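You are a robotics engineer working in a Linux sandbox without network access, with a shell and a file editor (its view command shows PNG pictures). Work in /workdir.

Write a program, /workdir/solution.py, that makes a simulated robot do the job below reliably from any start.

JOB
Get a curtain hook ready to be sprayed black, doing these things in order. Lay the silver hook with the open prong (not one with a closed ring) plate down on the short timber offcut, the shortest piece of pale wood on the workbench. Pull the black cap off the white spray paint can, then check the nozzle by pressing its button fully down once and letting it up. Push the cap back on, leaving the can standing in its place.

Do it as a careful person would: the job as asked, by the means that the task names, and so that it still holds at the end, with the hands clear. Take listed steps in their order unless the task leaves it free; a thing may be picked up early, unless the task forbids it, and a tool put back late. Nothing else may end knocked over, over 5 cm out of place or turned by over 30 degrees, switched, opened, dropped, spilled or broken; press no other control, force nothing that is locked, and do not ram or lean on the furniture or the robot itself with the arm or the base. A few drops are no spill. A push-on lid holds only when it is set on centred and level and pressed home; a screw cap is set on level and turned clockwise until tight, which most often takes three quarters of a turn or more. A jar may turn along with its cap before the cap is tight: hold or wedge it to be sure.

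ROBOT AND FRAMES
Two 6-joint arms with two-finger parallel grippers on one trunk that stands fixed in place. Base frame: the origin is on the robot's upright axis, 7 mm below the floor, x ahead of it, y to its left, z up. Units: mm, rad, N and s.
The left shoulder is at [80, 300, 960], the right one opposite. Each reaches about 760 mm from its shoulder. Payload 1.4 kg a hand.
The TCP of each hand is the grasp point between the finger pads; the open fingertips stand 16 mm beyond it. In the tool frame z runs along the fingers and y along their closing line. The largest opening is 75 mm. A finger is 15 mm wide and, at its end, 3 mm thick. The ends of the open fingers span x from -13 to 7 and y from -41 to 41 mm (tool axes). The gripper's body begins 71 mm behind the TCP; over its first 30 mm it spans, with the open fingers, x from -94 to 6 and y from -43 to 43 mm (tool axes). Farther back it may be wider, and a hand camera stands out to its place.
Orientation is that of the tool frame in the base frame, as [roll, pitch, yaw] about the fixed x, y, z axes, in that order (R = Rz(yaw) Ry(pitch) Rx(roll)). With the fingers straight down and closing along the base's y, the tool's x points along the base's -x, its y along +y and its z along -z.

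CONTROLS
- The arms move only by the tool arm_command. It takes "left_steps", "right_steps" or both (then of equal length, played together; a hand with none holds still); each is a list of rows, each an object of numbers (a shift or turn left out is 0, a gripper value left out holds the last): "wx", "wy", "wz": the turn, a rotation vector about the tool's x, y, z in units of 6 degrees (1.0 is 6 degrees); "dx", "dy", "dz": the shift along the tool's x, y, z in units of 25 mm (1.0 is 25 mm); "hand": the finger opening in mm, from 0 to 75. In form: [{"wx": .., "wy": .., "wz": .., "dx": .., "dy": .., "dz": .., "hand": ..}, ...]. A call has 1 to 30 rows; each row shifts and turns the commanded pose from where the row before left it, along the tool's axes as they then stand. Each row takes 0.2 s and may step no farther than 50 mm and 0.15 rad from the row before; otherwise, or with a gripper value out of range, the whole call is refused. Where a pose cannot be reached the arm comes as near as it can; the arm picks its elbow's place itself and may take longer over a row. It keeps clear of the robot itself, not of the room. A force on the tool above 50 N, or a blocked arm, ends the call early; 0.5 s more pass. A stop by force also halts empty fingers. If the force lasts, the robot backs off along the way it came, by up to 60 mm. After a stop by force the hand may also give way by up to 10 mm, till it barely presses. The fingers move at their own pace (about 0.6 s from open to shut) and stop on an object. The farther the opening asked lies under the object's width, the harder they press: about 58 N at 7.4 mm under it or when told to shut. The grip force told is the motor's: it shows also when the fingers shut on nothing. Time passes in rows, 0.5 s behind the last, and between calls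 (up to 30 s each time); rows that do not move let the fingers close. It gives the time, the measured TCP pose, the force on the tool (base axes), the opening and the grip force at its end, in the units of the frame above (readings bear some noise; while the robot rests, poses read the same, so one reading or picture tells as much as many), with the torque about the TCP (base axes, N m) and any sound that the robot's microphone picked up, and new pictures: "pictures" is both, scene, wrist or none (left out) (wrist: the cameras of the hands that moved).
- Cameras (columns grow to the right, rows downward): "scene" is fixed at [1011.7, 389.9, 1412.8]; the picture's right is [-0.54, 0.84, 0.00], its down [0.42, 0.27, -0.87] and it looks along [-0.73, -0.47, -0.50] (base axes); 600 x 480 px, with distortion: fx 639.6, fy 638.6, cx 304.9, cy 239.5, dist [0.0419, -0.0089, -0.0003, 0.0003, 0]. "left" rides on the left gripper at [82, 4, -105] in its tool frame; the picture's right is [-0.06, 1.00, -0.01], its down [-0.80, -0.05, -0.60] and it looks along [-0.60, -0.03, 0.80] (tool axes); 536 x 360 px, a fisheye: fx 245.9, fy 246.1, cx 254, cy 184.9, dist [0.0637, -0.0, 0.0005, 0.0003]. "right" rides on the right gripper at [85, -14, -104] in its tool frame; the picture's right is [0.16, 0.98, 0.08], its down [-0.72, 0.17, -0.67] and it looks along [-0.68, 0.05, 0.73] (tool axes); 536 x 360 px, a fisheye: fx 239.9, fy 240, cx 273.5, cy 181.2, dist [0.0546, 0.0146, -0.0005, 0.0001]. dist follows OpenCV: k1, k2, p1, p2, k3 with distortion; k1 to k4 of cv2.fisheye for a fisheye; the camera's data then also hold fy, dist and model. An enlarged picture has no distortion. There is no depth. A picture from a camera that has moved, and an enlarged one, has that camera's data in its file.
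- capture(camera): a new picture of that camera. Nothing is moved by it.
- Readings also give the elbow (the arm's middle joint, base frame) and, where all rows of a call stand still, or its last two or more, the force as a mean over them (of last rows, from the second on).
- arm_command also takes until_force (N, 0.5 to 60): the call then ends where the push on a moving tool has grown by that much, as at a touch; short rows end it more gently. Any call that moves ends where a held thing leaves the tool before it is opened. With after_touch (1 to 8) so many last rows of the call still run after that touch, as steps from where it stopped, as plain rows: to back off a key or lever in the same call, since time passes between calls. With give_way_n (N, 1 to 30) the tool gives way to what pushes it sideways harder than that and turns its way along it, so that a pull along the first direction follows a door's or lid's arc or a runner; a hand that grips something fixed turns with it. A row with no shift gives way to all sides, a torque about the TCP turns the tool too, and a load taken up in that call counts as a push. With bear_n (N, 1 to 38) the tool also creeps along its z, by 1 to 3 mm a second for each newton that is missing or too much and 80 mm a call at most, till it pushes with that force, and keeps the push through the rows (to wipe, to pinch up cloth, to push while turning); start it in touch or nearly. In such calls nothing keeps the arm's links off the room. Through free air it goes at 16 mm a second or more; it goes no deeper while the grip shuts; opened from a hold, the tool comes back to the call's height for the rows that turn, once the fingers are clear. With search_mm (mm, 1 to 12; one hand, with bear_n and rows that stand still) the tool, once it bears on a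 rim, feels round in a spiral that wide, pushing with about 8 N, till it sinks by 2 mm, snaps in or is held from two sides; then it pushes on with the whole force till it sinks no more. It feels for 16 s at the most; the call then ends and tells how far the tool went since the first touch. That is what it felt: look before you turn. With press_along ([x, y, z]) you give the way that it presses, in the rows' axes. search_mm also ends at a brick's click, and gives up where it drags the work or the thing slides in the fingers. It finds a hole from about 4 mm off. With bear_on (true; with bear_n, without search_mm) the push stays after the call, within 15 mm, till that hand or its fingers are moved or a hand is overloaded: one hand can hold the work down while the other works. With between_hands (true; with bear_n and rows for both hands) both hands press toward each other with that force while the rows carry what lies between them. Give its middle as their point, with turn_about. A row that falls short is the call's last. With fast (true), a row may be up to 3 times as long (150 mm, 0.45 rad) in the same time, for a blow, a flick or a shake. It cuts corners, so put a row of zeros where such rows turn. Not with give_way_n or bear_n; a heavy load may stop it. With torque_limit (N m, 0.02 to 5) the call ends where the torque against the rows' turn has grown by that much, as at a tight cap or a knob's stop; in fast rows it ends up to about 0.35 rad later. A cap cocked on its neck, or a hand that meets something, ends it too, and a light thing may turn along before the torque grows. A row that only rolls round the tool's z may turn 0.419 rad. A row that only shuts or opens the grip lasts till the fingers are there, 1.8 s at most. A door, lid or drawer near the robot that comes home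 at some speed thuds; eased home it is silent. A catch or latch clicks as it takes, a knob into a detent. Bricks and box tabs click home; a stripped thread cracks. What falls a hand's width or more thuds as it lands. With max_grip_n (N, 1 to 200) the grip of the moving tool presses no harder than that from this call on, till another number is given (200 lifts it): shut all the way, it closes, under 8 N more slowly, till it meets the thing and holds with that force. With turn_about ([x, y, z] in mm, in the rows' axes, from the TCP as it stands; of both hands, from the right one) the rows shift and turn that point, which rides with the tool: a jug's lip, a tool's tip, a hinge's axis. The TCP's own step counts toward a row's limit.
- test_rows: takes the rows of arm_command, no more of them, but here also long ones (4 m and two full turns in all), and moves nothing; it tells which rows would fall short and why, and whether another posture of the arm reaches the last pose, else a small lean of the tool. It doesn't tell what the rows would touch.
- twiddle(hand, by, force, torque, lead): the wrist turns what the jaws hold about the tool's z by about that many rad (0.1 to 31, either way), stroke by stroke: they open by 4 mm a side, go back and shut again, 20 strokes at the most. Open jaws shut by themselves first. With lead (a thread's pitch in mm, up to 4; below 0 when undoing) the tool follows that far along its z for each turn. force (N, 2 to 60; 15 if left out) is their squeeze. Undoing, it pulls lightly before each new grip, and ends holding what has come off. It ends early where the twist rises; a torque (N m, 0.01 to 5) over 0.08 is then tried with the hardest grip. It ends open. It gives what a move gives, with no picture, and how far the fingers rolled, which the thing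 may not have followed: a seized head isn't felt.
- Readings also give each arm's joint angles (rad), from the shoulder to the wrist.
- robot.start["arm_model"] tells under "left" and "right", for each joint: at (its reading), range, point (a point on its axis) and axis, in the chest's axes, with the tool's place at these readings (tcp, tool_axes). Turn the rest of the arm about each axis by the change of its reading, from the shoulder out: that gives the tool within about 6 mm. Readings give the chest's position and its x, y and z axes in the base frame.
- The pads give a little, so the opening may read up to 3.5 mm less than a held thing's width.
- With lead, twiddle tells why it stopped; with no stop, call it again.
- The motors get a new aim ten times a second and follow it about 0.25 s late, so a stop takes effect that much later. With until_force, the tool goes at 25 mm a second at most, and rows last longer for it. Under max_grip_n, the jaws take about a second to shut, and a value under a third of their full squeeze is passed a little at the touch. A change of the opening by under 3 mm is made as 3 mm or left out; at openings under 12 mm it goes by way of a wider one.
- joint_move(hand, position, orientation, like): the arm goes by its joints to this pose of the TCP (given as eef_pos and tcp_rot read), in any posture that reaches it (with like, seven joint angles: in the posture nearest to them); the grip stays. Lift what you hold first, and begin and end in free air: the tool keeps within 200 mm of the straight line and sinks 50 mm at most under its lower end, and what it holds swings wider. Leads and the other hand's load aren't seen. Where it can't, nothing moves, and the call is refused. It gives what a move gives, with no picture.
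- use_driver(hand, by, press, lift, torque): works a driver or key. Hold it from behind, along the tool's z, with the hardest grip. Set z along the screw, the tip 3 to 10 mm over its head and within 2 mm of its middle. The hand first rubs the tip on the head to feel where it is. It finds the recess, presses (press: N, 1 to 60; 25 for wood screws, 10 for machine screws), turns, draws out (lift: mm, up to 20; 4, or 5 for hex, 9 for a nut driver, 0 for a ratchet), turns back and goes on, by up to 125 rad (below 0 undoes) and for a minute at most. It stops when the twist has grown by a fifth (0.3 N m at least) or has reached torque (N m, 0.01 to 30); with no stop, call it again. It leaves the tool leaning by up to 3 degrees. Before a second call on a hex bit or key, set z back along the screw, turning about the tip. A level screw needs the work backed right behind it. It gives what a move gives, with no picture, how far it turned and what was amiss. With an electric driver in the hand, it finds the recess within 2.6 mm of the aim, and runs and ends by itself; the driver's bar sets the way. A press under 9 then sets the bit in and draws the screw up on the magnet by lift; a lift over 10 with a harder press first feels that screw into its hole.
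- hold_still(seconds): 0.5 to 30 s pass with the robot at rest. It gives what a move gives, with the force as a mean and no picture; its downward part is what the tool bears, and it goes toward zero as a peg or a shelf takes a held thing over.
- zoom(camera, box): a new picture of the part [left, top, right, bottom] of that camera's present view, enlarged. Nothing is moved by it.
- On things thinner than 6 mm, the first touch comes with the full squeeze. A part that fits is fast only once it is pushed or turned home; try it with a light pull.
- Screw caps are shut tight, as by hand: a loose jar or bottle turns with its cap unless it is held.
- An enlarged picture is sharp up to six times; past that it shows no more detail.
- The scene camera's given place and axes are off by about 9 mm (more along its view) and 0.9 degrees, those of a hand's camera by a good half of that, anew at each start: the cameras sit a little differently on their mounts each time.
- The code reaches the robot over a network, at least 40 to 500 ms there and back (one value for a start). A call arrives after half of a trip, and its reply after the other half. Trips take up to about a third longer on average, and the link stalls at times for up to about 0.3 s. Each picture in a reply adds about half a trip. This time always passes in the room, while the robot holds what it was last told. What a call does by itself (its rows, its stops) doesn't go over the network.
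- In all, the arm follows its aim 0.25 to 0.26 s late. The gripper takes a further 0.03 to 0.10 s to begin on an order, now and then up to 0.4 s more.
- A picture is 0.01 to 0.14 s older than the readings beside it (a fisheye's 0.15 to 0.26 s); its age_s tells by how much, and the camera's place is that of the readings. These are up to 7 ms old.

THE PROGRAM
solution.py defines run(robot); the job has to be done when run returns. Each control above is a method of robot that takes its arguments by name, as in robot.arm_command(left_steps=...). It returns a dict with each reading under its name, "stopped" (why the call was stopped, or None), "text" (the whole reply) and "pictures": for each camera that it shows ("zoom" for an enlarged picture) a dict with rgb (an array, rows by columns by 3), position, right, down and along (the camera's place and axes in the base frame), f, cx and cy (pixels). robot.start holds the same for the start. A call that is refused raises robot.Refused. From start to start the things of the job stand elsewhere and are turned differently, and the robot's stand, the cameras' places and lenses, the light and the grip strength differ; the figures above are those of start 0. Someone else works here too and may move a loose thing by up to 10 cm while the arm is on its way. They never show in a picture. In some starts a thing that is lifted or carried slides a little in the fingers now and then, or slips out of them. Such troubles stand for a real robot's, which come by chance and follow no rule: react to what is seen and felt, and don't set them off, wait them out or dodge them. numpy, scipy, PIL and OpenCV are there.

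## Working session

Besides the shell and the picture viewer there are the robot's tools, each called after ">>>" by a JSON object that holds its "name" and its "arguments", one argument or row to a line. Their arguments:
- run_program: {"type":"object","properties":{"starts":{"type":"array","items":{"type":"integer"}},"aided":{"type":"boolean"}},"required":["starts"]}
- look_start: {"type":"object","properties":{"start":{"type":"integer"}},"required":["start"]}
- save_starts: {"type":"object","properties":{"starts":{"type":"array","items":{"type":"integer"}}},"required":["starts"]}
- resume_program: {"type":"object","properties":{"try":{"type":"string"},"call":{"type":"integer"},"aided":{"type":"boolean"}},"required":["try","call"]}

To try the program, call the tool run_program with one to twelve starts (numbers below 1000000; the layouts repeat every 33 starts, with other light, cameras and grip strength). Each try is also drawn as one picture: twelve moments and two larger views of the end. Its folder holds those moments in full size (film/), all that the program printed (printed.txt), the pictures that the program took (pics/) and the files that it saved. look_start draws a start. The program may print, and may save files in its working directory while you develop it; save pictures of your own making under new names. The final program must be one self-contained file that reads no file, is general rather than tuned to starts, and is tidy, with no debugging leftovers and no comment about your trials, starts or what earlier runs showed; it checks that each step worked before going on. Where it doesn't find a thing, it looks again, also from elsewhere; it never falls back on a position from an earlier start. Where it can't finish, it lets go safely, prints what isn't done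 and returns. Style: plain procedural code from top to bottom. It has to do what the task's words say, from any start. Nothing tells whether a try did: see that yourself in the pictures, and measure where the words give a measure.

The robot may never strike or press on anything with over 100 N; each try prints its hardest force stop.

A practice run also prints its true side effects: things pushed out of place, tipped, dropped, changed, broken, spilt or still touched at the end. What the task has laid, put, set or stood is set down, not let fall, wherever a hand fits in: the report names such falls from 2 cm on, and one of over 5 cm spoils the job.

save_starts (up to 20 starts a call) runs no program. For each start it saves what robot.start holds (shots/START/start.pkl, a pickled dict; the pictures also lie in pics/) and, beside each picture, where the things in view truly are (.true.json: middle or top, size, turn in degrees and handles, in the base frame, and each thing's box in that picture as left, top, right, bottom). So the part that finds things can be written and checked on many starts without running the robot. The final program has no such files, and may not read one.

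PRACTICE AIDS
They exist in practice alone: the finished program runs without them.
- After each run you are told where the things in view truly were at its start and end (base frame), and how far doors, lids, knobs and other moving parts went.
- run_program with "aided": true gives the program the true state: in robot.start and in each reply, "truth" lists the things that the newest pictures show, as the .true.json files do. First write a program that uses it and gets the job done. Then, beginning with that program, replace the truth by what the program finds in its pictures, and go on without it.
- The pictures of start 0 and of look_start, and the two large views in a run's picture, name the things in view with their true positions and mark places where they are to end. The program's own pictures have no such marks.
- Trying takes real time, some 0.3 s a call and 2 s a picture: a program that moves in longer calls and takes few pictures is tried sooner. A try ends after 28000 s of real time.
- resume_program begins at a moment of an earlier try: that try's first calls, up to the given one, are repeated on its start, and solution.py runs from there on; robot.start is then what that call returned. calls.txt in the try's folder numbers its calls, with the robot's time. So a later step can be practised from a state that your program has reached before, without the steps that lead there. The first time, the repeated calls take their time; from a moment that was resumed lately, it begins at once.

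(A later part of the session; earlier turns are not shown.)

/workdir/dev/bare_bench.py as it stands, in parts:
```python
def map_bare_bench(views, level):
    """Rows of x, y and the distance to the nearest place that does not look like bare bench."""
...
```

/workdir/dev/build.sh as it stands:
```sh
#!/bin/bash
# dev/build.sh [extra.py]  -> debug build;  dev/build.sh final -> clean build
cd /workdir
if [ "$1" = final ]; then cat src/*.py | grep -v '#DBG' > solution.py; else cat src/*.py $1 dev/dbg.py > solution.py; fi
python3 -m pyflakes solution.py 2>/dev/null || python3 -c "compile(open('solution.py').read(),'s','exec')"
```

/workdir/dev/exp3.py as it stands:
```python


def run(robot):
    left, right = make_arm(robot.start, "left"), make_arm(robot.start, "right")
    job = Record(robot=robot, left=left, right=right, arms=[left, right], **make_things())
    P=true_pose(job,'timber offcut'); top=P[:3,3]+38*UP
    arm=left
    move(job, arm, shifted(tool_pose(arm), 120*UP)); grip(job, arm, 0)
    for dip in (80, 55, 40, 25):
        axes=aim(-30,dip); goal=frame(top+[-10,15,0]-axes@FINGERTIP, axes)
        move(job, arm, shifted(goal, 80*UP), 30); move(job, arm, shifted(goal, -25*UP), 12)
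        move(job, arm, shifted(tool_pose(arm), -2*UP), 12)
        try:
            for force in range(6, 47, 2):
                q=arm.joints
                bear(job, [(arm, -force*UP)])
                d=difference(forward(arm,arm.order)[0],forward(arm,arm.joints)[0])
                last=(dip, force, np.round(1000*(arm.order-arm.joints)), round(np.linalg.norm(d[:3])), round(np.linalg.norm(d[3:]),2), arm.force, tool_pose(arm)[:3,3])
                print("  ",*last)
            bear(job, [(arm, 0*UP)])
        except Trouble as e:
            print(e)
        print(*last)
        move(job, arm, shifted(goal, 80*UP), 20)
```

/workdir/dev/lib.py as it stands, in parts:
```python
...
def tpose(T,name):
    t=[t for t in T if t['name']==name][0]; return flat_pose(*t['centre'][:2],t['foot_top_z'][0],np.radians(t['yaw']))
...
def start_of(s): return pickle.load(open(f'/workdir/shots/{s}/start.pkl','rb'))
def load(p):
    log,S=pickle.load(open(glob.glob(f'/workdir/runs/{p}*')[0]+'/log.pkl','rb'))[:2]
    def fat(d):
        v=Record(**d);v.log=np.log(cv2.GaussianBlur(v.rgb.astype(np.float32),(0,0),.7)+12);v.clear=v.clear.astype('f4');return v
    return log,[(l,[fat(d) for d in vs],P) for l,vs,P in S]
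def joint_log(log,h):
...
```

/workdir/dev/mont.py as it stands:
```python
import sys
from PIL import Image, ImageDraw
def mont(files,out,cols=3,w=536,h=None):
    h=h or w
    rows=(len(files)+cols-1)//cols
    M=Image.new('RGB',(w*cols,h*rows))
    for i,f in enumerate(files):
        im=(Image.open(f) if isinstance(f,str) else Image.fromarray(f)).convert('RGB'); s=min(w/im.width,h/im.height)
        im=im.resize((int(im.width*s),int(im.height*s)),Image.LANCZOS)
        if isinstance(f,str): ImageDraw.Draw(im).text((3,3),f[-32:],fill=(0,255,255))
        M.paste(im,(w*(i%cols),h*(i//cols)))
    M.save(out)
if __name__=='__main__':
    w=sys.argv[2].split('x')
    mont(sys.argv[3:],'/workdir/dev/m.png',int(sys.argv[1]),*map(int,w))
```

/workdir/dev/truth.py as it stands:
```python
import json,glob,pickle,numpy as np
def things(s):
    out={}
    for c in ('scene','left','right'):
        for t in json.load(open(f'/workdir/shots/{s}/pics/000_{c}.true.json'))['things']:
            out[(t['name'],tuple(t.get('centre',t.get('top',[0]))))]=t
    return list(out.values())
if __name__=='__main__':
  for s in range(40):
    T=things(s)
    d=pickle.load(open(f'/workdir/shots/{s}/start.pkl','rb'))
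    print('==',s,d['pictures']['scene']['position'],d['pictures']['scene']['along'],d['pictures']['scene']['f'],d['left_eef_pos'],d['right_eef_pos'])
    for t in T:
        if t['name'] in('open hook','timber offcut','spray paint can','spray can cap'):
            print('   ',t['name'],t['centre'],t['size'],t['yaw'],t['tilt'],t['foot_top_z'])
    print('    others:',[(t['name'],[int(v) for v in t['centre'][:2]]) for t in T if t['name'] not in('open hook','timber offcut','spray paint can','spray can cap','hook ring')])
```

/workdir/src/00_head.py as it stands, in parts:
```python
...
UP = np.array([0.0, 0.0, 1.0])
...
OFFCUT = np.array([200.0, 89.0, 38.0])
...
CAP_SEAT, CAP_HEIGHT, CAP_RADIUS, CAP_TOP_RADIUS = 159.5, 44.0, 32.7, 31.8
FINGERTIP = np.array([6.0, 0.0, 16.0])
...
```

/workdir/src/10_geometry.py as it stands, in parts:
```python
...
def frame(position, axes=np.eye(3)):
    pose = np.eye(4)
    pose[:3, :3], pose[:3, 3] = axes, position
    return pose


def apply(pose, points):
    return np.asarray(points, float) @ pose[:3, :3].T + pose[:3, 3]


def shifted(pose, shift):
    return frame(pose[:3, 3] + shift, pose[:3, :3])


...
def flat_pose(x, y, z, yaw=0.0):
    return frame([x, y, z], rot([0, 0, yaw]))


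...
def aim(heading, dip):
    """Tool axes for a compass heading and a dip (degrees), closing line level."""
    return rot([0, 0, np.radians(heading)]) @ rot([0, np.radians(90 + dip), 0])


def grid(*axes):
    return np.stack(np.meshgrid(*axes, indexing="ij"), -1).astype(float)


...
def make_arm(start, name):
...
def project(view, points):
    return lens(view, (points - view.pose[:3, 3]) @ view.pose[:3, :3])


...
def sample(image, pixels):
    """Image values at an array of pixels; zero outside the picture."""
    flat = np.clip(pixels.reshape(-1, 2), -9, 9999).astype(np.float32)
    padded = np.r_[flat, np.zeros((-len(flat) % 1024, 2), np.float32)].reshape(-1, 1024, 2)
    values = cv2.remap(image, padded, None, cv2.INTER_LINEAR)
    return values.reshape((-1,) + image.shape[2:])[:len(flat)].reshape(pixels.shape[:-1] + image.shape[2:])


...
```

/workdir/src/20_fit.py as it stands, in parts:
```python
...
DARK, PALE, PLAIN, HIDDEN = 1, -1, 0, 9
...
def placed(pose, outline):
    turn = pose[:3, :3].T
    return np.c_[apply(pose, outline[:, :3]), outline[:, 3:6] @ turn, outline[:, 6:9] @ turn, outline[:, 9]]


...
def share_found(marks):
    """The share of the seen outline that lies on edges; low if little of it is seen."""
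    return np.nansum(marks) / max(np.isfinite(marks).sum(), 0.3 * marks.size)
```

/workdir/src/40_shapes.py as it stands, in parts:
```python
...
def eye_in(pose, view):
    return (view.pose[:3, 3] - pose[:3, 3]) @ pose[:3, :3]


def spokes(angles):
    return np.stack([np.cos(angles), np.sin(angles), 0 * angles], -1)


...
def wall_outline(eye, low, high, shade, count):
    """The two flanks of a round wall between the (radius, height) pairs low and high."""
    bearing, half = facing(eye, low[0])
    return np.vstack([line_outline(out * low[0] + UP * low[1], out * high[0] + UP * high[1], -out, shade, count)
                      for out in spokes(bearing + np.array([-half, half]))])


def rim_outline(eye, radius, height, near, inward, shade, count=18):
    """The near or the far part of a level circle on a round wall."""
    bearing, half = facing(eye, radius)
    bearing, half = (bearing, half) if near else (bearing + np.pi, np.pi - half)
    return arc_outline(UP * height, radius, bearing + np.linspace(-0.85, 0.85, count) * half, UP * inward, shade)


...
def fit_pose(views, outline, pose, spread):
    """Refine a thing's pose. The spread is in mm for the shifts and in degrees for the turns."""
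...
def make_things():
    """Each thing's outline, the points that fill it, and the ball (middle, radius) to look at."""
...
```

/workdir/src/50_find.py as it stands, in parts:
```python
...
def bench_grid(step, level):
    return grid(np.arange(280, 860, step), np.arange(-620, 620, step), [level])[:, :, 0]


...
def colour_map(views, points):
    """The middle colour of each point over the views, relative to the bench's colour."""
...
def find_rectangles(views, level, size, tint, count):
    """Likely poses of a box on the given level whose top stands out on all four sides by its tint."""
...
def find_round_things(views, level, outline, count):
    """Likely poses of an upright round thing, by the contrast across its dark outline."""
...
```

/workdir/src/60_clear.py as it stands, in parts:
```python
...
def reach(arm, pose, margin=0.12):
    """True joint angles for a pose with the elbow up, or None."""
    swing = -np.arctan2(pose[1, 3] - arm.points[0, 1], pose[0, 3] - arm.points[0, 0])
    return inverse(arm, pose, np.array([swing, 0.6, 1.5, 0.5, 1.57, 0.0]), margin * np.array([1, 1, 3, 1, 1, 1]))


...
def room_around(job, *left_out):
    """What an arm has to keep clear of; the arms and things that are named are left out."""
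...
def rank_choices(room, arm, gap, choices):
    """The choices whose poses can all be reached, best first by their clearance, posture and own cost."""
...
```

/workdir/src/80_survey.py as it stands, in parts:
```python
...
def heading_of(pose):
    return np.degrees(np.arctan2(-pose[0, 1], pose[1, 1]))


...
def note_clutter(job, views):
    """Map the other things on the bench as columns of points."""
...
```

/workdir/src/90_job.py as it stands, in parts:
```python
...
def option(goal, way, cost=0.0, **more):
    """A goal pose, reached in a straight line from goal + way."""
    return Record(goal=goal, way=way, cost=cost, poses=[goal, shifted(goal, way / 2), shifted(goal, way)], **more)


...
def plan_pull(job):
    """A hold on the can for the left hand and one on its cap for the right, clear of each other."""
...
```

>>> {"name": "run_program", "arguments": {
  "starts": [31],
  "aided": true
}}

```text
start 31: the program ran to its end; ended at 5 s after 2 calls; force stops 0; side effects: none; picture: runs/012_start31/film.png
truly, at the start (base frame, mm): open hook middle [577.0, 197.0, 833.0], turned 150.0 degrees; timber offcut middle [540.0, 37.0, 829.0], turned 123.0 degrees; spray paint can middle [531.0, -137.0, 899.0], turned 102.0 degrees; glue bottle middle [555.0, -324.0, 897.0], turned 49.0 degrees; spray can cap middle [531.0, -137.0, 993.0], turned 102.0 degrees; pilot bit middle [684.0, -259.0, 867.0], turned -77.0 degrees; bit block middle [684.0, -259.0, 827.0], turned -77.0 degrees; long driver bit middle [694.0, -298.0, 857.0], turned -77.0 degrees; ring hook middle [734.0, 166.0, 820.0], turned -99.0 degrees; wood screw middle [657.0, -41.0, 813.0], turned -33.0 degrees; hook ring middle [756.0, 163.0, 815.0], turned to -7.0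 degrees (shut -7.0, open 187.0); drill battery middle [760.0, -122.0, 839.0], turned -89.0 degrees; ring hook middle [747.0, 72.0, 820.0], turned -71.0 degrees; blue cordless drill middle [771.0, -122.0, 976.0], turned -89.0 degrees; drill battery middle [798.0, -452.0, 839.0], turned -131.0 degrees; wood screw middle [729.0, -32.0, 813.0], turned 168.0 degrees
truly, at the end (base frame, mm): open hook middle [577.0, 197.0, 833.0], turned 150.0 degrees; timber offcut middle [540.0, 37.0, 829.0], turned 123.0 degrees; spray paint can middle [531.0, -137.0, 899.0], turned 102.0 degrees; glue bottle middle [555.0, -324.0, 897.0], turned 49.0 degrees; spray can cap middle [531.0, -137.0, 993.0], turned 102.0 degrees; pilot bit middle [684.0, -259.0, 867.0], turned -77.0 degrees; bit block middle [684.0, -259.0, 827.0], turned -77.0 degrees; long driver bit middle [694.0, -298.0, 857.0], turned -77.0 degrees; wood screw middle [657.0, -41.0, 813.0], turned -33.0 degrees; drill battery middle [760.0, -122.0, 839.0], turned -89.0 degrees; ring hook middle [734.0, 166.0, 820.0], turned -99.0 degrees; hook ring middle [756.0, 163.0, 815.0], turned to -7.0 degrees (shut -7.0, open 187.0); blue cordless drill middle [771.0, -122.0, 976.0], turned -89.0 degrees; drill battery middle [798.0, -452.0, 839.0], turned -131.0 degrees; wood screw middle [729.0, -32.0, 813.0], turned 168.0 degrees; blue drill direction switch middle [785.0, -127.0, 1007.0], slid to 5.0 (shut -5.0, open 5.0)
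truly, parts that move: hook ring turns from -7 (shut) to 187 (open) degrees: -7 at the start, -7 to -7 on the way, -7 at the end; blue drill direction switch slides from -5 (shut) to 5 (open) mm: 5 at the start, 5 to 5 on the way, 5 at the end
Traceback (most recent call last):
<run_path>.Trouble: a pose is out of the left arm's reach

cpu 0 calls 3
```

```bash
cd /workdir && python3 - <<'E'
import sys;sys.path.insert(0,'dev')
from lib import *
s=start_of(31);a=make_arm(s,'left');r=make_arm(s,'right')
for dip in (80,75,70,65):
    axes=aim(-30,dip);print(dip,reach(a,frame(np.array([530,52,848+80])-axes@FINGERTIP,axes)))
print('max dip over button, per layout (right)')
out=[]
for k in range(33):
    T=things(k);P=tpose(T,'spray paint can');top=P[:3,3]+195*UP
    h=np.degrees(np.arctan2(*(top-r.points[0])[1::-1]))
    best=[max([d for d in range(0,95,1) if reach(r,frame(top+up*UP-aim(h,d)@FINGERTIP,aim(h,d))) is not None],default=-1) for up in (15,)]
    out.append((k,round(np.linalg.norm((top-r.points[0])[:2])),*best))
print(sorted(out,key=lambda o:o[1]))
E
sed -i 's/for dip in (80, 55, 40, 25)/for dip in (68, 55, 40, 25)/' dev/exp3.py; dev/build.sh dev/exp3.py
```

```text
80 None
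75 None
70 None
65 [ 0.48  0.87  0.74  1.1   1.55 -0.04]
max dip over button, per layout (right)
[(16, 373, 80), (25, 396, 77), (20, 404, 76), (10, 410, 75), (22, 420, 73), (32, 421, 75), (23, 423, 73), (18, 428, 72), (17, 429, 74), (13, 437, 72), (21, 466, 70), (15, 474, 67), (24, 474, 67), (6, 476, 68), (3, 478, 68), (8, 478, 68), (4, 479, 66), (27, 479, 67), (11, 483, 66), (28, 484, 67), (29, 484, 66), (30, 485, 66), (2, 493, 65), (14, 493, 65), (5, 496, 64), (19, 496, 65), (12, 497, 64), (31, 498, 63), (0, 512, 61), (26, 514, 61), (1, 543, 57), (9, 551, 55), (7, 617, 42)]
```

>>> {"name": "run_program", "arguments": {
  "starts": [31],
  "aided": true
}}

```text
start 31: the program ran to its end; ended at 145 s after 73 calls; force stops 0; side effects: none; picture: runs/013_start31/film.png
truly, at the start (base frame, mm): open hook middle [577.0, 197.0, 833.0], turned 150.0 degrees; timber offcut middle [540.0, 37.0, 829.0], turned 123.0 degrees; spray paint can middle [531.0, -137.0, 899.0], turned 102.0 degrees; glue bottle middle [555.0, -324.0, 897.0], turned 49.0 degrees; spray can cap middle [531.0, -137.0, 993.0], turned 102.0 degrees; pilot bit middle [684.0, -259.0, 867.0], turned -77.0 degrees; bit block middle [684.0, -259.0, 827.0], turned -77.0 degrees; long driver bit middle [694.0, -298.0, 857.0], turned -77.0 degrees; ring hook middle [734.0, 166.0, 820.0], turned -99.0 degrees; wood screw middle [657.0, -41.0, 813.0], turned -33.0 degrees; hook ring middle [756.0, 163.0, 815.0], turned to -7.0 degrees (shut -7.0, open 187.0); drill battery middle [760.0, -122.0, 839.0], turned -89.0 degrees; ring hook middle [747.0, 72.0, 820.0], turned -71.0 degrees; blue cordless drill middle [771.0, -122.0, 976.0], turned -89.0 degrees; drill battery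 middle [798.0, -452.0, 839.0], turned -131.0 degrees; wood screw middle [729.0, -32.0, 813.0], turned 168.0 degrees
truly, at the end (base frame, mm): open hook middle [577.0, 197.0, 833.0], turned 150.0 degrees; timber offcut middle [567.0, 23.0, 829.0], turned 122.0 degrees; spray paint can middle [531.0, -137.0, 899.0], turned 102.0 degrees; glue bottle middle [555.0, -324.0, 897.0], turned 49.0 degrees; wood screw middle [659.0, -42.0, 813.0], turned -36.0 degrees; spray can cap middle [531.0, -137.0, 993.0], turned 102.0 degrees; ring hook middle [747.0, 72.0, 820.0], turned -71.0 degrees; wood screw middle [729.0, -32.0, 813.0], turned 168.0 degrees; ring hook middle [734.0, 166.0, 820.0], turned -99.0 degrees; hook ring middle [768.0, 79.0, 815.0], turned to -7.0 degrees (shut -7.0, open 187.0); hook ring middle [756.0, 163.0, 815.0], turned to -7.0 degrees (shut -7.0, open 187.0); pilot bit middle [684.0, -259.0, 867.0], turned -77.0 degrees; bit block middle [684.0, -259.0, 827.0], turned -77.0 degrees; long driver bit middle [694.0, -298.0, 857.0], turned -77.0 degrees; drill battery middle [760.0, -122.0, 839.0], turned -89.0 degrees; blue cordless drill middle [771.0, -122.0, 976.0], turned -89.0 degrees
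truly, parts that move: hook ring turns from -7 (shut) to 187 (open) degrees: -7 at the start, -7 to -7 on the way, -7 at the end; blue drill direction switch slides from -5 (shut) to 5 (open) mm: 5 at the start, 5 to 5 on the way, 5 at the end; hook ring turns from -7 (shut) to 187 (open) degrees: -7 at the start, -7 to -7 on the way, -7 at the end; hook ring turns from -7 (shut) to 187 (open) degrees: -7 at the start, -7 to -7 on the way, -7 at the end
d pose is now the measured one
an arm stopped: stopped in row 5 (left hand): the arm was blocked (hand on something outside); the commanded pose is now the measured one
40 22 [  1. 155.  76. 335.  17.   1.] 180 0.57 [-0.8  0.1 22.5] [524.   53.1 855.2]
STOP .0, 0.0001, 0.0001], [-0.0001, 1.0, 0.0], [-0.0001, 0.0, 1.0]] | stops so far: 3 | stopped in row 5 (left hand): the arm was blocked (hand on something outside); the commanded pose is now the measured one
an arm stopped: stopped in row 5 (left hand): the arm was blocked (hand on something outside); the commanded pose is now the measured one
25 20 [ -2. 150.  65. 369.  17.  -1.] 187 0.58 [ 1.7 -0.8 19.6] [517.4  53.7 854.8]
cpu 0 calls 74
```

```bash
cd /workdir && grep -v "^#\|^an arm" runs/013_start31/trace.txt | grep -B4 "^STOP\|^68" | cut -c1-170; python3 - <<'E'
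import sys;sys.path.insert(0,'dev')
from lib import *
np.set_printoptions(precision=3)
log,S=load('013_start31')
a=make_arm(log[0][2],'left')
J=joint_log(log,'left')
for n,(i,Q,q,tau) in enumerate(J):
    if log[i][2]['stopped']:
        print(i,[round(log[k][2]['t']-log[k-1][2]['t'],2) for k in range(i-5,i+1)],log[i][2].get('left_mean force'),log[i][2]['stopped'][:30])
print([round(log[k][2]['t']-log[k-1][2]['t'],1) for k in range(1,len(log))])
E
```

```text
   68 40 [ -2. 245. 139. 172.   4.  -0.] 187 0.56 [-1.9  1.4 37.8] [519.8  53.6 851.5]
   68 42 [ -2. 257. 145. 177.   6.   0.] 194 0.58 [ 0.8 -0.6 40.1] [519.8  53.6 851.3]
   68 44 [ -0. 268. 153. 186.   6.  -0.] 203 0.61 [ 0.6 -0.6 42.3] [519.8  53.6 850.7]
   68 46 [ -1. 279. 162. 191.   6.  -1.] 210 0.63 [ 0.5  0.  44.2] [519.7  53.6 850. ]
68 46 [ -1. 279. 162. 191.   6.  -1.] 210 0.63 [ 0.5  0.  44.2] [519.7  53.6 850. ]
--
   55 24 [ -4. 153. 101. 264.  21.  -2.] 167 0.52 [-0.7  0.1 23.3] [535.   48.4 857.9]
   55 26 [ -5. 159. 115. 276.  22.  -2.] 177 0.55 [-0.8  0.4 24.5] [534.   48.9 854.8]
   55 28 [ -3. 175. 114. 303.  25.  -1.] 188 0.59 [-0.2 -0.6 27. ] [534.1  48.5 854. ]
   55 30 [ -5. 186. 125. 324.  25.  -3.] 200 0.63 [-1.9  0.  28.2] [533.4  49.  853.6]
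STOP es: [[1.0, 0.0001, 0.0], [-0.0001, 1.0, 0.0], [0.0, 0.0, 1.0]] | stops so far: 1 | stopped in row 5 (left hand): the arm was blocked (hand on something outside); the
--
   40 16 [  1. 121.  63. 243.  12.   1.] 141 0.43 [ 1.3 -0.3 17.6] [528.5  50.9 861.1]
   40 18 [  2. 132.  71. 275.  15.   1.] 156 0.48 [ 1.1 -0.8 19.3] [528.3  50.9 860.9]
   40 20 [  2. 145.  76. 305.  15.   1.] 170 0.53 [ 1.2 -0.6 20.8] [526.9  51.6 859.1]
   40 22 [  1. 155.  76. 335.  17.   1.] 180 0.57 [-0.8  0.1 22.5] [524.   53.1 855.2]
STOP .0, 0.0002, 0.0001], [-0.0002, 1.0, 0.0], [-0.0001, 0.0, 1.0]] | stops so far: 2 | stopped in row 5 (left hand): the arm was blocked (hand on something outside); the
--
   25 14 [ -2. 113.  49. 262.  14.  -2.] 139 0.42 [ 0.6  0.1 14.9] [522.3  52.4 860.7]
   25 16 [ -2. 129.  52. 298.  17.  -2.] 156 0.48 [ 1.6 -1.  16.6] [520.2  53.1 858.7]
   25 18 [ -3. 141.  59. 336.  14.  -3.] 174 0.54 [-0.4 -0.4 18.1] [519.3  52.9 857.9]
   25 20 [ -2. 150.  65. 369.  17.  -1.] 187 0.58 [ 1.7 -0.8 19.6] [517.4  53.7 854.8]
STOP .0, 0.0001, 0.0001], [-0.0001, 1.0, 0.0], [-0.0001, 0.0, 1.0]] | stops so far: 3 | stopped in row 5 (left hand): the arm was blocked (hand on something outside); the
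45 [1.6, 1.7, 1.6, 1.7, 1.6, 2.2] [0.81, -1.29, 30.17] stopped in row 5 (left hand): 
59 [1.7, 1.6, 1.7, 1.6, 1.7, 2.1] [1.85, -1.21, 24.35] stopped in row 5 (left hand): 
72 [1.7, 1.7, 1.6, 1.7, 1.6, 2.2] [2.23, -1.06, 20.52] stopped in row 5 (left hand): 
[3.4, 1.9, 4.9, 4.4, 1.5, 1.7, 1.6, 1.7, 1.6, 1.7, 1.7, 1.6, 1.7, 1.6, 1.7, 1.7, 1.6, 1.7, 1.7, 1.6, 1.7, 1.6, 1.7, 1.6, 1.7, 1.7, 3.0, 2.7, 2.2, 4.5, 1.5, 1.6, 1.7, 1.6, 1.7, 1.7, 1.6, 1.7, 1.7, 1.6, 1.7, 1.6, 1.7, 1.6, 2.2, 2.7, 2.6, 3.9, 1.5, 1.6, 1.7, 1.6, 1.7, 1.7, 1.6, 1.7, 1.6, 1.7, 2.1, 2.7, 2.7, 3.8, 1.5, 1.6, 1.7, 1.6, 1.7, 1.7, 1.6, 1.7, 1.6, 2.2, 2.7]
```

```bash
cd /workdir
cat dev/bare_bench.py; cat dev/truth.py; python3 dev/mont.py 3 600 shots/{2,8,12,16,7,20}/pics/*scene.png && echo ok
```

```text
def map_bare_bench(views, level):
    """Rows of x, y and the distance to the nearest place that does not look like bare bench."""
    points = bench_grid(5, level)
    colour = cv2.GaussianBlur(colour_map(views, points), (0, 0), 1)
    colour -= np.median(colour[(abs(points[..., 0] - 500) < 80) & (abs(points[..., 1]) < 500)], 0)
    light = colour.mean(-1)
    bare = (abs(light) < 0.3) & (np.linalg.norm(colour - light[..., None], axis=-1) < 0.07)
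    room = 5 * ndimage.distance_transform_edt(np.pad(bare, 1))[1:-1, 1:-1]
    return np.dstack([points[..., :2], room])[::4, ::4].reshape(-1, 3)
import json,glob,pickle,numpy as np
def things(s):
    out={}
    for c in ('scene','left','right'):
        for t in json.load(open(f'/workdir/shots/{s}/pics/000_{c}.true.json'))['things']:
            out[(t['name'],tuple(t.get('centre',t.get('top',[0]))))]=t
    return list(out.values())
if __name__=='__main__':
  for s in range(40):
    T=things(s)
    d=pickle.load(open(f'/workdir/shots/{s}/start.pkl','rb'))
    print('==',s,d['pictures']['scene']['position'],d['pictures']['scene']['along'],d['pictures']['scene']['f'],d['left_eef_pos'],d['right_eef_pos'])
    for t in T:
        if t['name'] in('open hook','timber offcut','spray paint can','spray can cap'):
            print('   ',t['name'],t['centre'],t['size'],t['yaw'],t['tilt'],t['foot_top_z'])
    print('    others:',[(t['name'],[int(v) for v in t['centre'][:2]]) for t in T if t['name'] not in('open hook','timber offcut','spray paint can','spray can cap','hook ring')])
ok
```

View /workdir/dev/m.png

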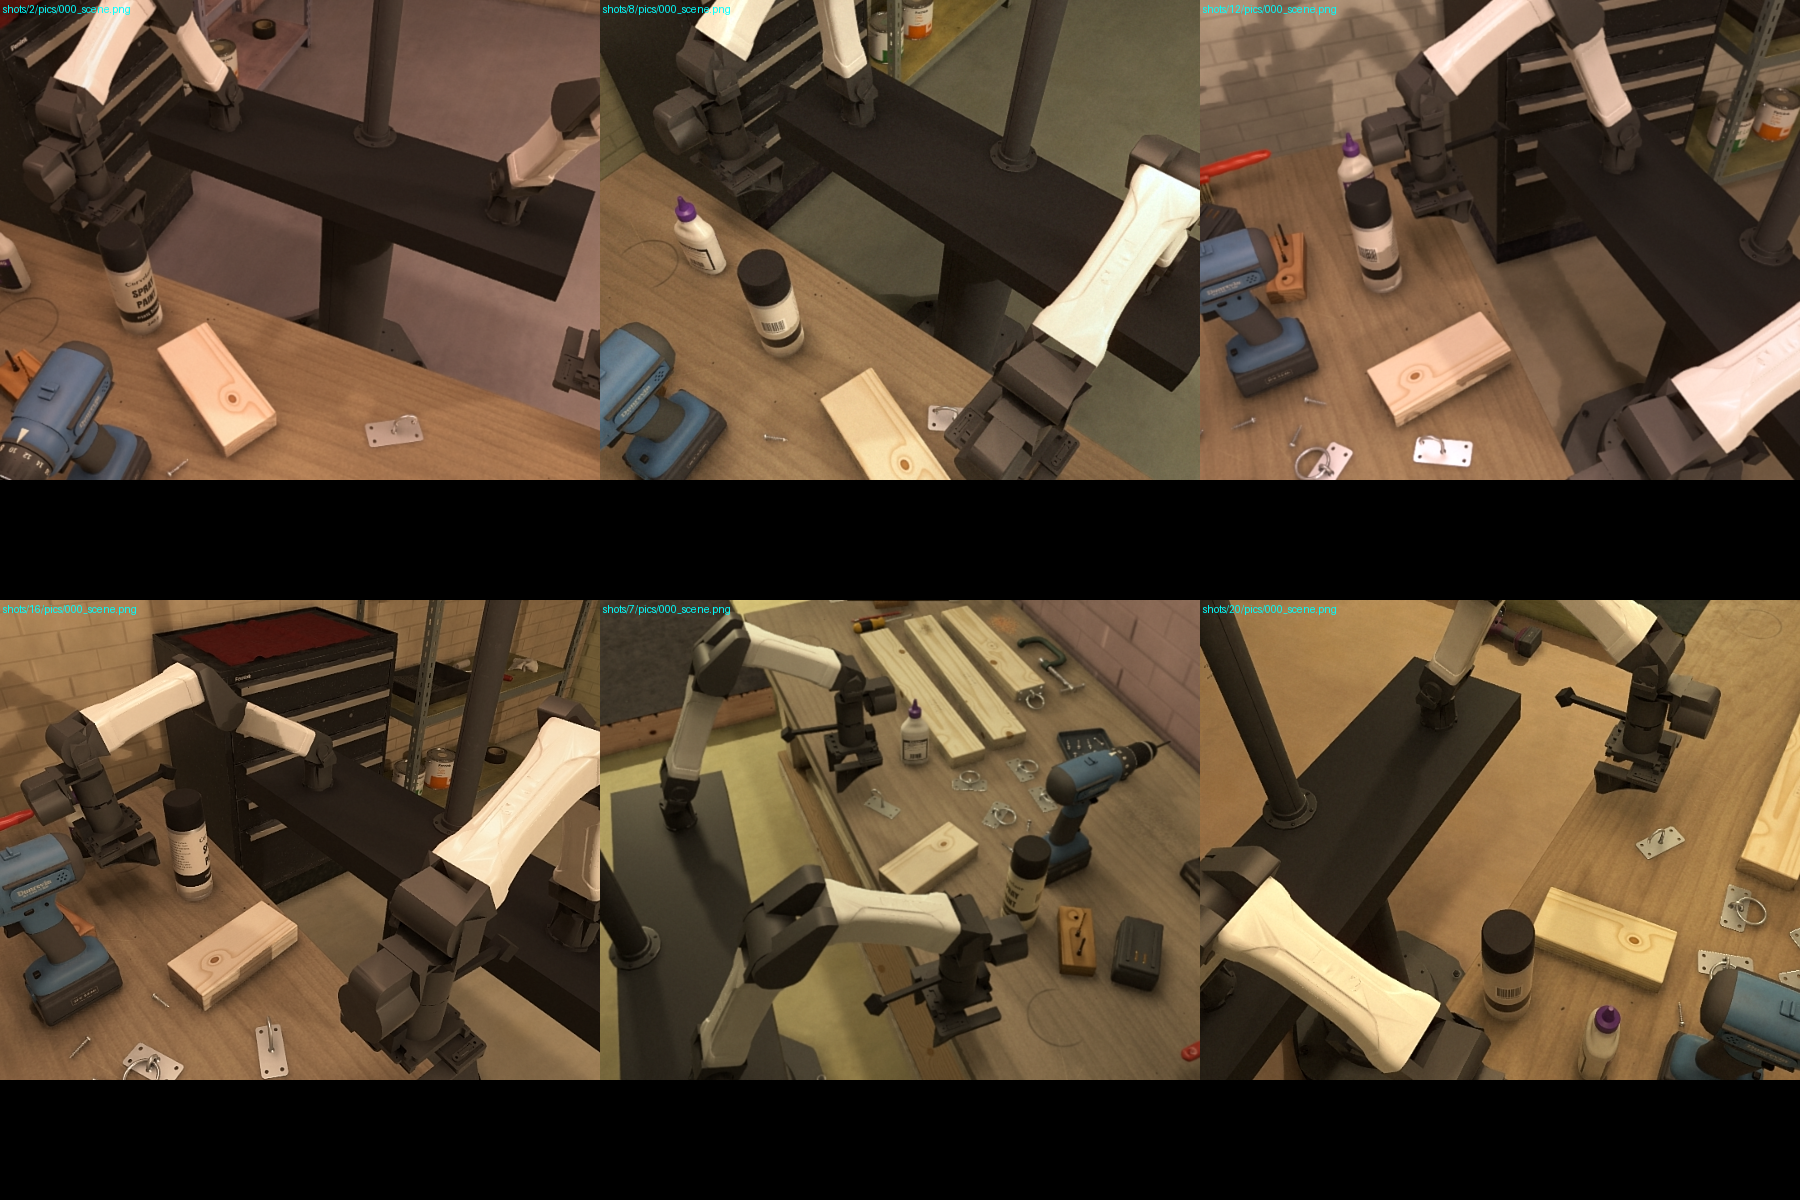

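```bash
cd /workdir && ls dev; tail -30 dev/t12.py; python3 -c "
import pickle;d=pickle.load(open('dev/cal.pkl','rb'));print(type(d),list(d)[:8] if isinstance(d,dict) else len(d));v=list(d.values())[0];print([type(x) for x in v])"
```

```text
bare_bench.py
build.sh
cal.pkl
dbg.py
exp1.py
exp2.py
exp3.py
geo.py
kin.py
lib.py
m.png
m0.png
m1.png
m2.png
mont.py
probe2.py
probe3.py
probe4.py
probe_common.py
sfm.py
t1.py
t10.py
t11.py
t12.py
t13.py
t2.py
t3.py
t4.py
t5.py
t6.py
t7.py
t8.py
t9.py
truecam.py
truth.py
from lib import *
import time
C=pickle.load(open('cal.pkl','rb'));ims=[]
for k,(A,V,Z,S,T,z) in C.items():
    t0=time.time()
    for name,f in(('timber offcut',lambda:find_rectangles(V,z,OFFCUT,[.33,.33,.33],3)),('open hook',lambda:find_rectangles(V,z,PLATE,[-1,0,1],8)),('spray paint can',lambda:find_round_things(V,z,capped_can_outline,3))):
        P0=tpose(T,name);c=f();d=[np.linalg.norm(P[:2,3]-P0[:2,3]) for P in c];i=np.argmin(d)
        print(k,name,'rank',i,'%.0f mm'%d[i],'yaw %.0f'%((np.degrees(yaw_of(c[i])-yaw_of(P0))+90)%180-90),'%.1fs'%(time.time()-t0))
    if len(ims)<6:
        sc,h=map_clutter(V,z);print(time.time()-t0)
        ims.append(np.clip(128+150*colour_map(V,bench_grid(2.5,z)),0,255).astype('u1'))
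        im=cv2.applyColorMap((sc.argmax(0)*255/len(h)).astype('u1'),cv2.COLORMAP_JET)[...,::-1]*(sc.max(0)>.5)[...,None];ims.append(im.astype('u1'))
mont(ims,'m.png',2,700,330)
<class 'dict'> ['0', '1', '12', '2', '7', '8']
[<class 'dict'>, <class 'list'>, <class 'list'>, <class 'types.SimpleNamespace'>, <class 'list'>, <class 'numpy.float64'>]
```

```bash
cd /workdir && (echo; echo; cat dev/bare_bench.py) >> src/50_find.py && cd dev && cat > t14.py <<'E'
from lib import *
import lib,time
C=pickle.load(open('cal.pkl','rb'));ims=[]
for k,(A,V,Z,S,T,z) in C.items():
    s=start_of(int(k));left,right=make_arm(s,'left'),make_arm(s,'right')
    job=Record(left=left,right=right,arms=[left,right],bench=z,**make_things())
    job.offcut.pose=find_rectangles(V,z,OFFCUT,[1,1,1],1)[0];job.can.pose=find_round_things(V,z,capped_can_outline,1)[0];job.hook.pose=tpose(T,'open hook')
    note_clutter(job,V);job.hook.pose=shifted(job.offcut.pose,38*UP)
    hold,pull=plan_pull(job);left.joints=reach(left,hold.goal)
    job.cap.pose=shifted(job.can.pose,CAP_SEAT*UP);right.held=job.cap;right.hold=np.linalg.inv(pull.goal)@job.cap.pose
    bare=map_bare_bench(V,z);t0=time.time();places=[]
    for x,y,room in bare[(bare[:,2]>45)&(bare[:,1]<0)]:
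        for turn in (-40,0,40):
            h=np.degrees(np.arctan2(y-right.points[0,1],x-right.points[0,0]))+turn
            places.append(option(flat_pose(x,y,z,np.radians(h-heading_of(pull.goal)))@np.linalg.inv(right.hold),60*UP,max(80-room,0)/3+abs(turn)/20,spot=(x,y,room,turn)))
    im=np.clip(128+150*colour_map(V,bench_grid(2.5,z)),0,255).astype('u1')
    P=lambda x,y:(int((y+620)/2.5),int((x-280)/2.5))
    for x,y,r in bare:
        if r>45: cv2.circle(im,P(x,y),1,(0,0,255),-1)
    for x,y in np.unique(job.clutter[:,:2],axis=0): cv2.circle(im,P(x,y),1,(255,0,0),-1)
    try:
        R=rank_choices(room_around(job,right),right,75,places)
        for c in R:
            if c.clear>15: cv2.circle(im,P(*c.spot[:2]),2,(0,255,0),-1)
        cv2.circle(im,P(*R[0].spot[:2]),13,(255,255,0),1)
        print(k,len(places),len(R),[(np.round(c.spot),round(c.clear),round(c.cost)) for c in R[:2]],'%.1fs'%(time.time()-t0))
    except Trouble: print(k,'none')
    ims.append(im)
mont(ims,'m.png',2,800,375)
E
python3 t14.py | grep -v "rect\|round" 
```

```text
0 522 315 [(array([ 520., -460.,   80.,    0.]), 36, 0), (array([ 520., -440.,   80.,    0.]), 36, 0)] 2.2s
1 384 61 [(array([ 600., -520.,   66.,    0.]), 26, 6), (array([ 620., -520.,   61.,    0.]), 36, 6)] 1.9s
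12 189 54 [(array([ 460., -360.,   70.,  -40.]), 28, 6), (array([ 440., -560.,   60.,    0.]), 36, 7)] 1.0s
2 135 57 [(array([ 500., -340.,   60.,  -40.]), 29, 9), (array([ 500., -320.,   61.,  -40.]), 26, 10)] 0.7s
7 none
8 321 158 [(array([ 460., -520.,   88.,    0.]), 44, 0), (array([ 460., -500.,   76.,    0.]), 44, 1)] 1.5s
```

View /workdir/dev/m.png

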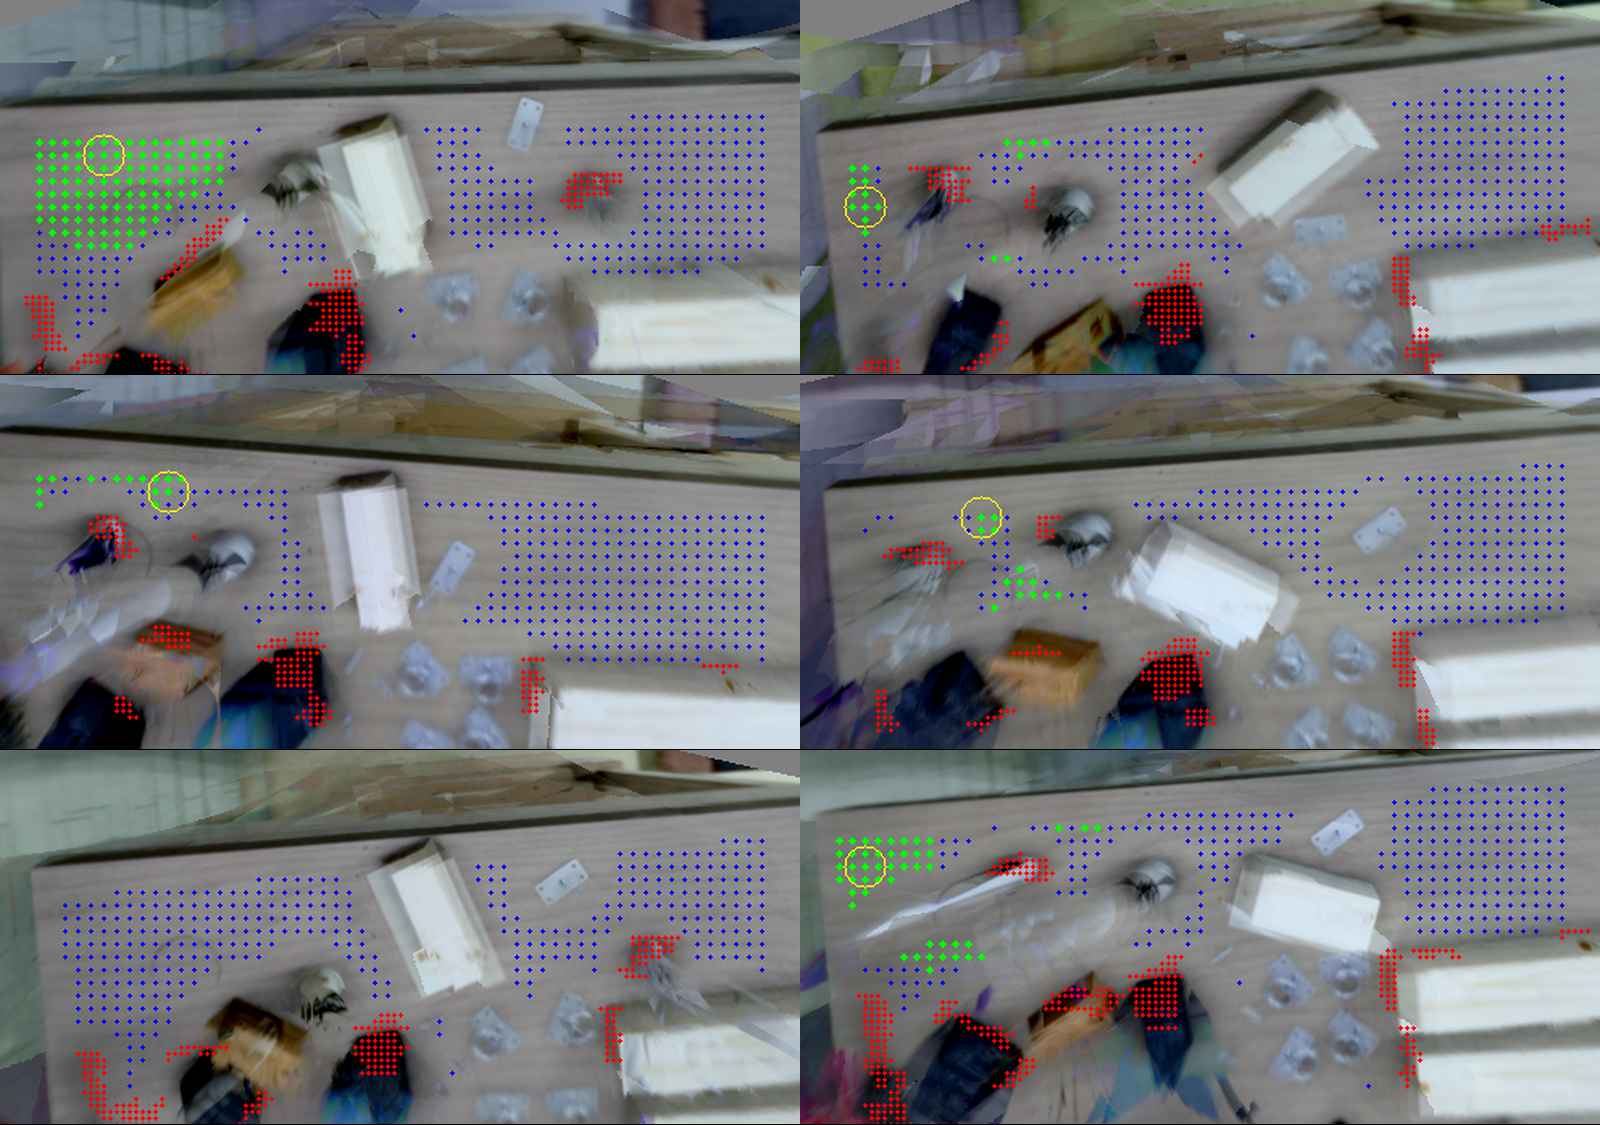

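```bash
cd /workdir/dev && cat > t15.py <<'E'
from lib import *
log,S=load('011_start12')
ims=[]
def flank(pose,view):
    eye=eye_in(pose,view)
    return placed(pose,np.r_[wall_outline(eye,(33,70),(33,151),PLAIN,40),rim_outline(eye,33,153,True,1,PLAIN,30)])
for i in (26,27,24,22):
    l,V,P=S[i];v=V[0]
    P,m=fit_pose(V,flank,P,[3,3,5,.7,.7,0]);print(i,P[:3,3],np.degrees(P[:2,2]),share_found(m),eye_in(P,v))
    eye=eye_in(P,v);b=np.arctan2(eye[1],eye[0])
    g=grid(np.arange(205,135,-.1),np.arange(-40,40,.1))
    # surface through the silhouettes of cylinders
    r=g[...,1];half=np.arccos(abs(r)/np.hypot(*eye[:2]))
    pts=abs(r)[...,None]*spokes(b+np.sign(r)*half)+g[...,:1]*UP
    im=sample((255*(v.rgb/255.)**.7).astype('u1'),project(v,apply(P,pts))).copy()
    for z in range(140,205,5):
        for x in range(-35,40,5): cv2.circle(im,(int((x+40)*10),int((205-z)*10)),1,(0,255,0),-1)
        cv2.putText(im,str(z),(2,int((205-z)*10)+4),0,.45,(0,255,255))
    ims.append(im)
mont(ims,'m.png',2,800,700)
E
python3 t15.py
```

```text
26 [ 551.61 -260.9   803.43] [0.73 0.78] 0.9565217391304348 [-124.82  117.78  137.91]
27 [ 552.03 -260.01  801.45] [0.9  0.66] 0.8787878787878788 [-80.8   78.98 135.99]
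24 [ 552.91 -260.63  796.92] [0.46 0.32] 0.8181818181818182 [-170.53 -206.91  236.02]
22 [ 552.76 -257.9   795.45] [0.43 0.02] 0.7951807228915663 [ -80.93 -105.93  261.39]
```

```bash
cd /workdir && ls -la dev/m.png dev/t15.py
```

```text
-rw-r--r-- 1 agent agent 1519134 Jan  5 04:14 dev/m.png
-rw-r--r-- 1 agent agent     972 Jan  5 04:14 dev/t15.py
```

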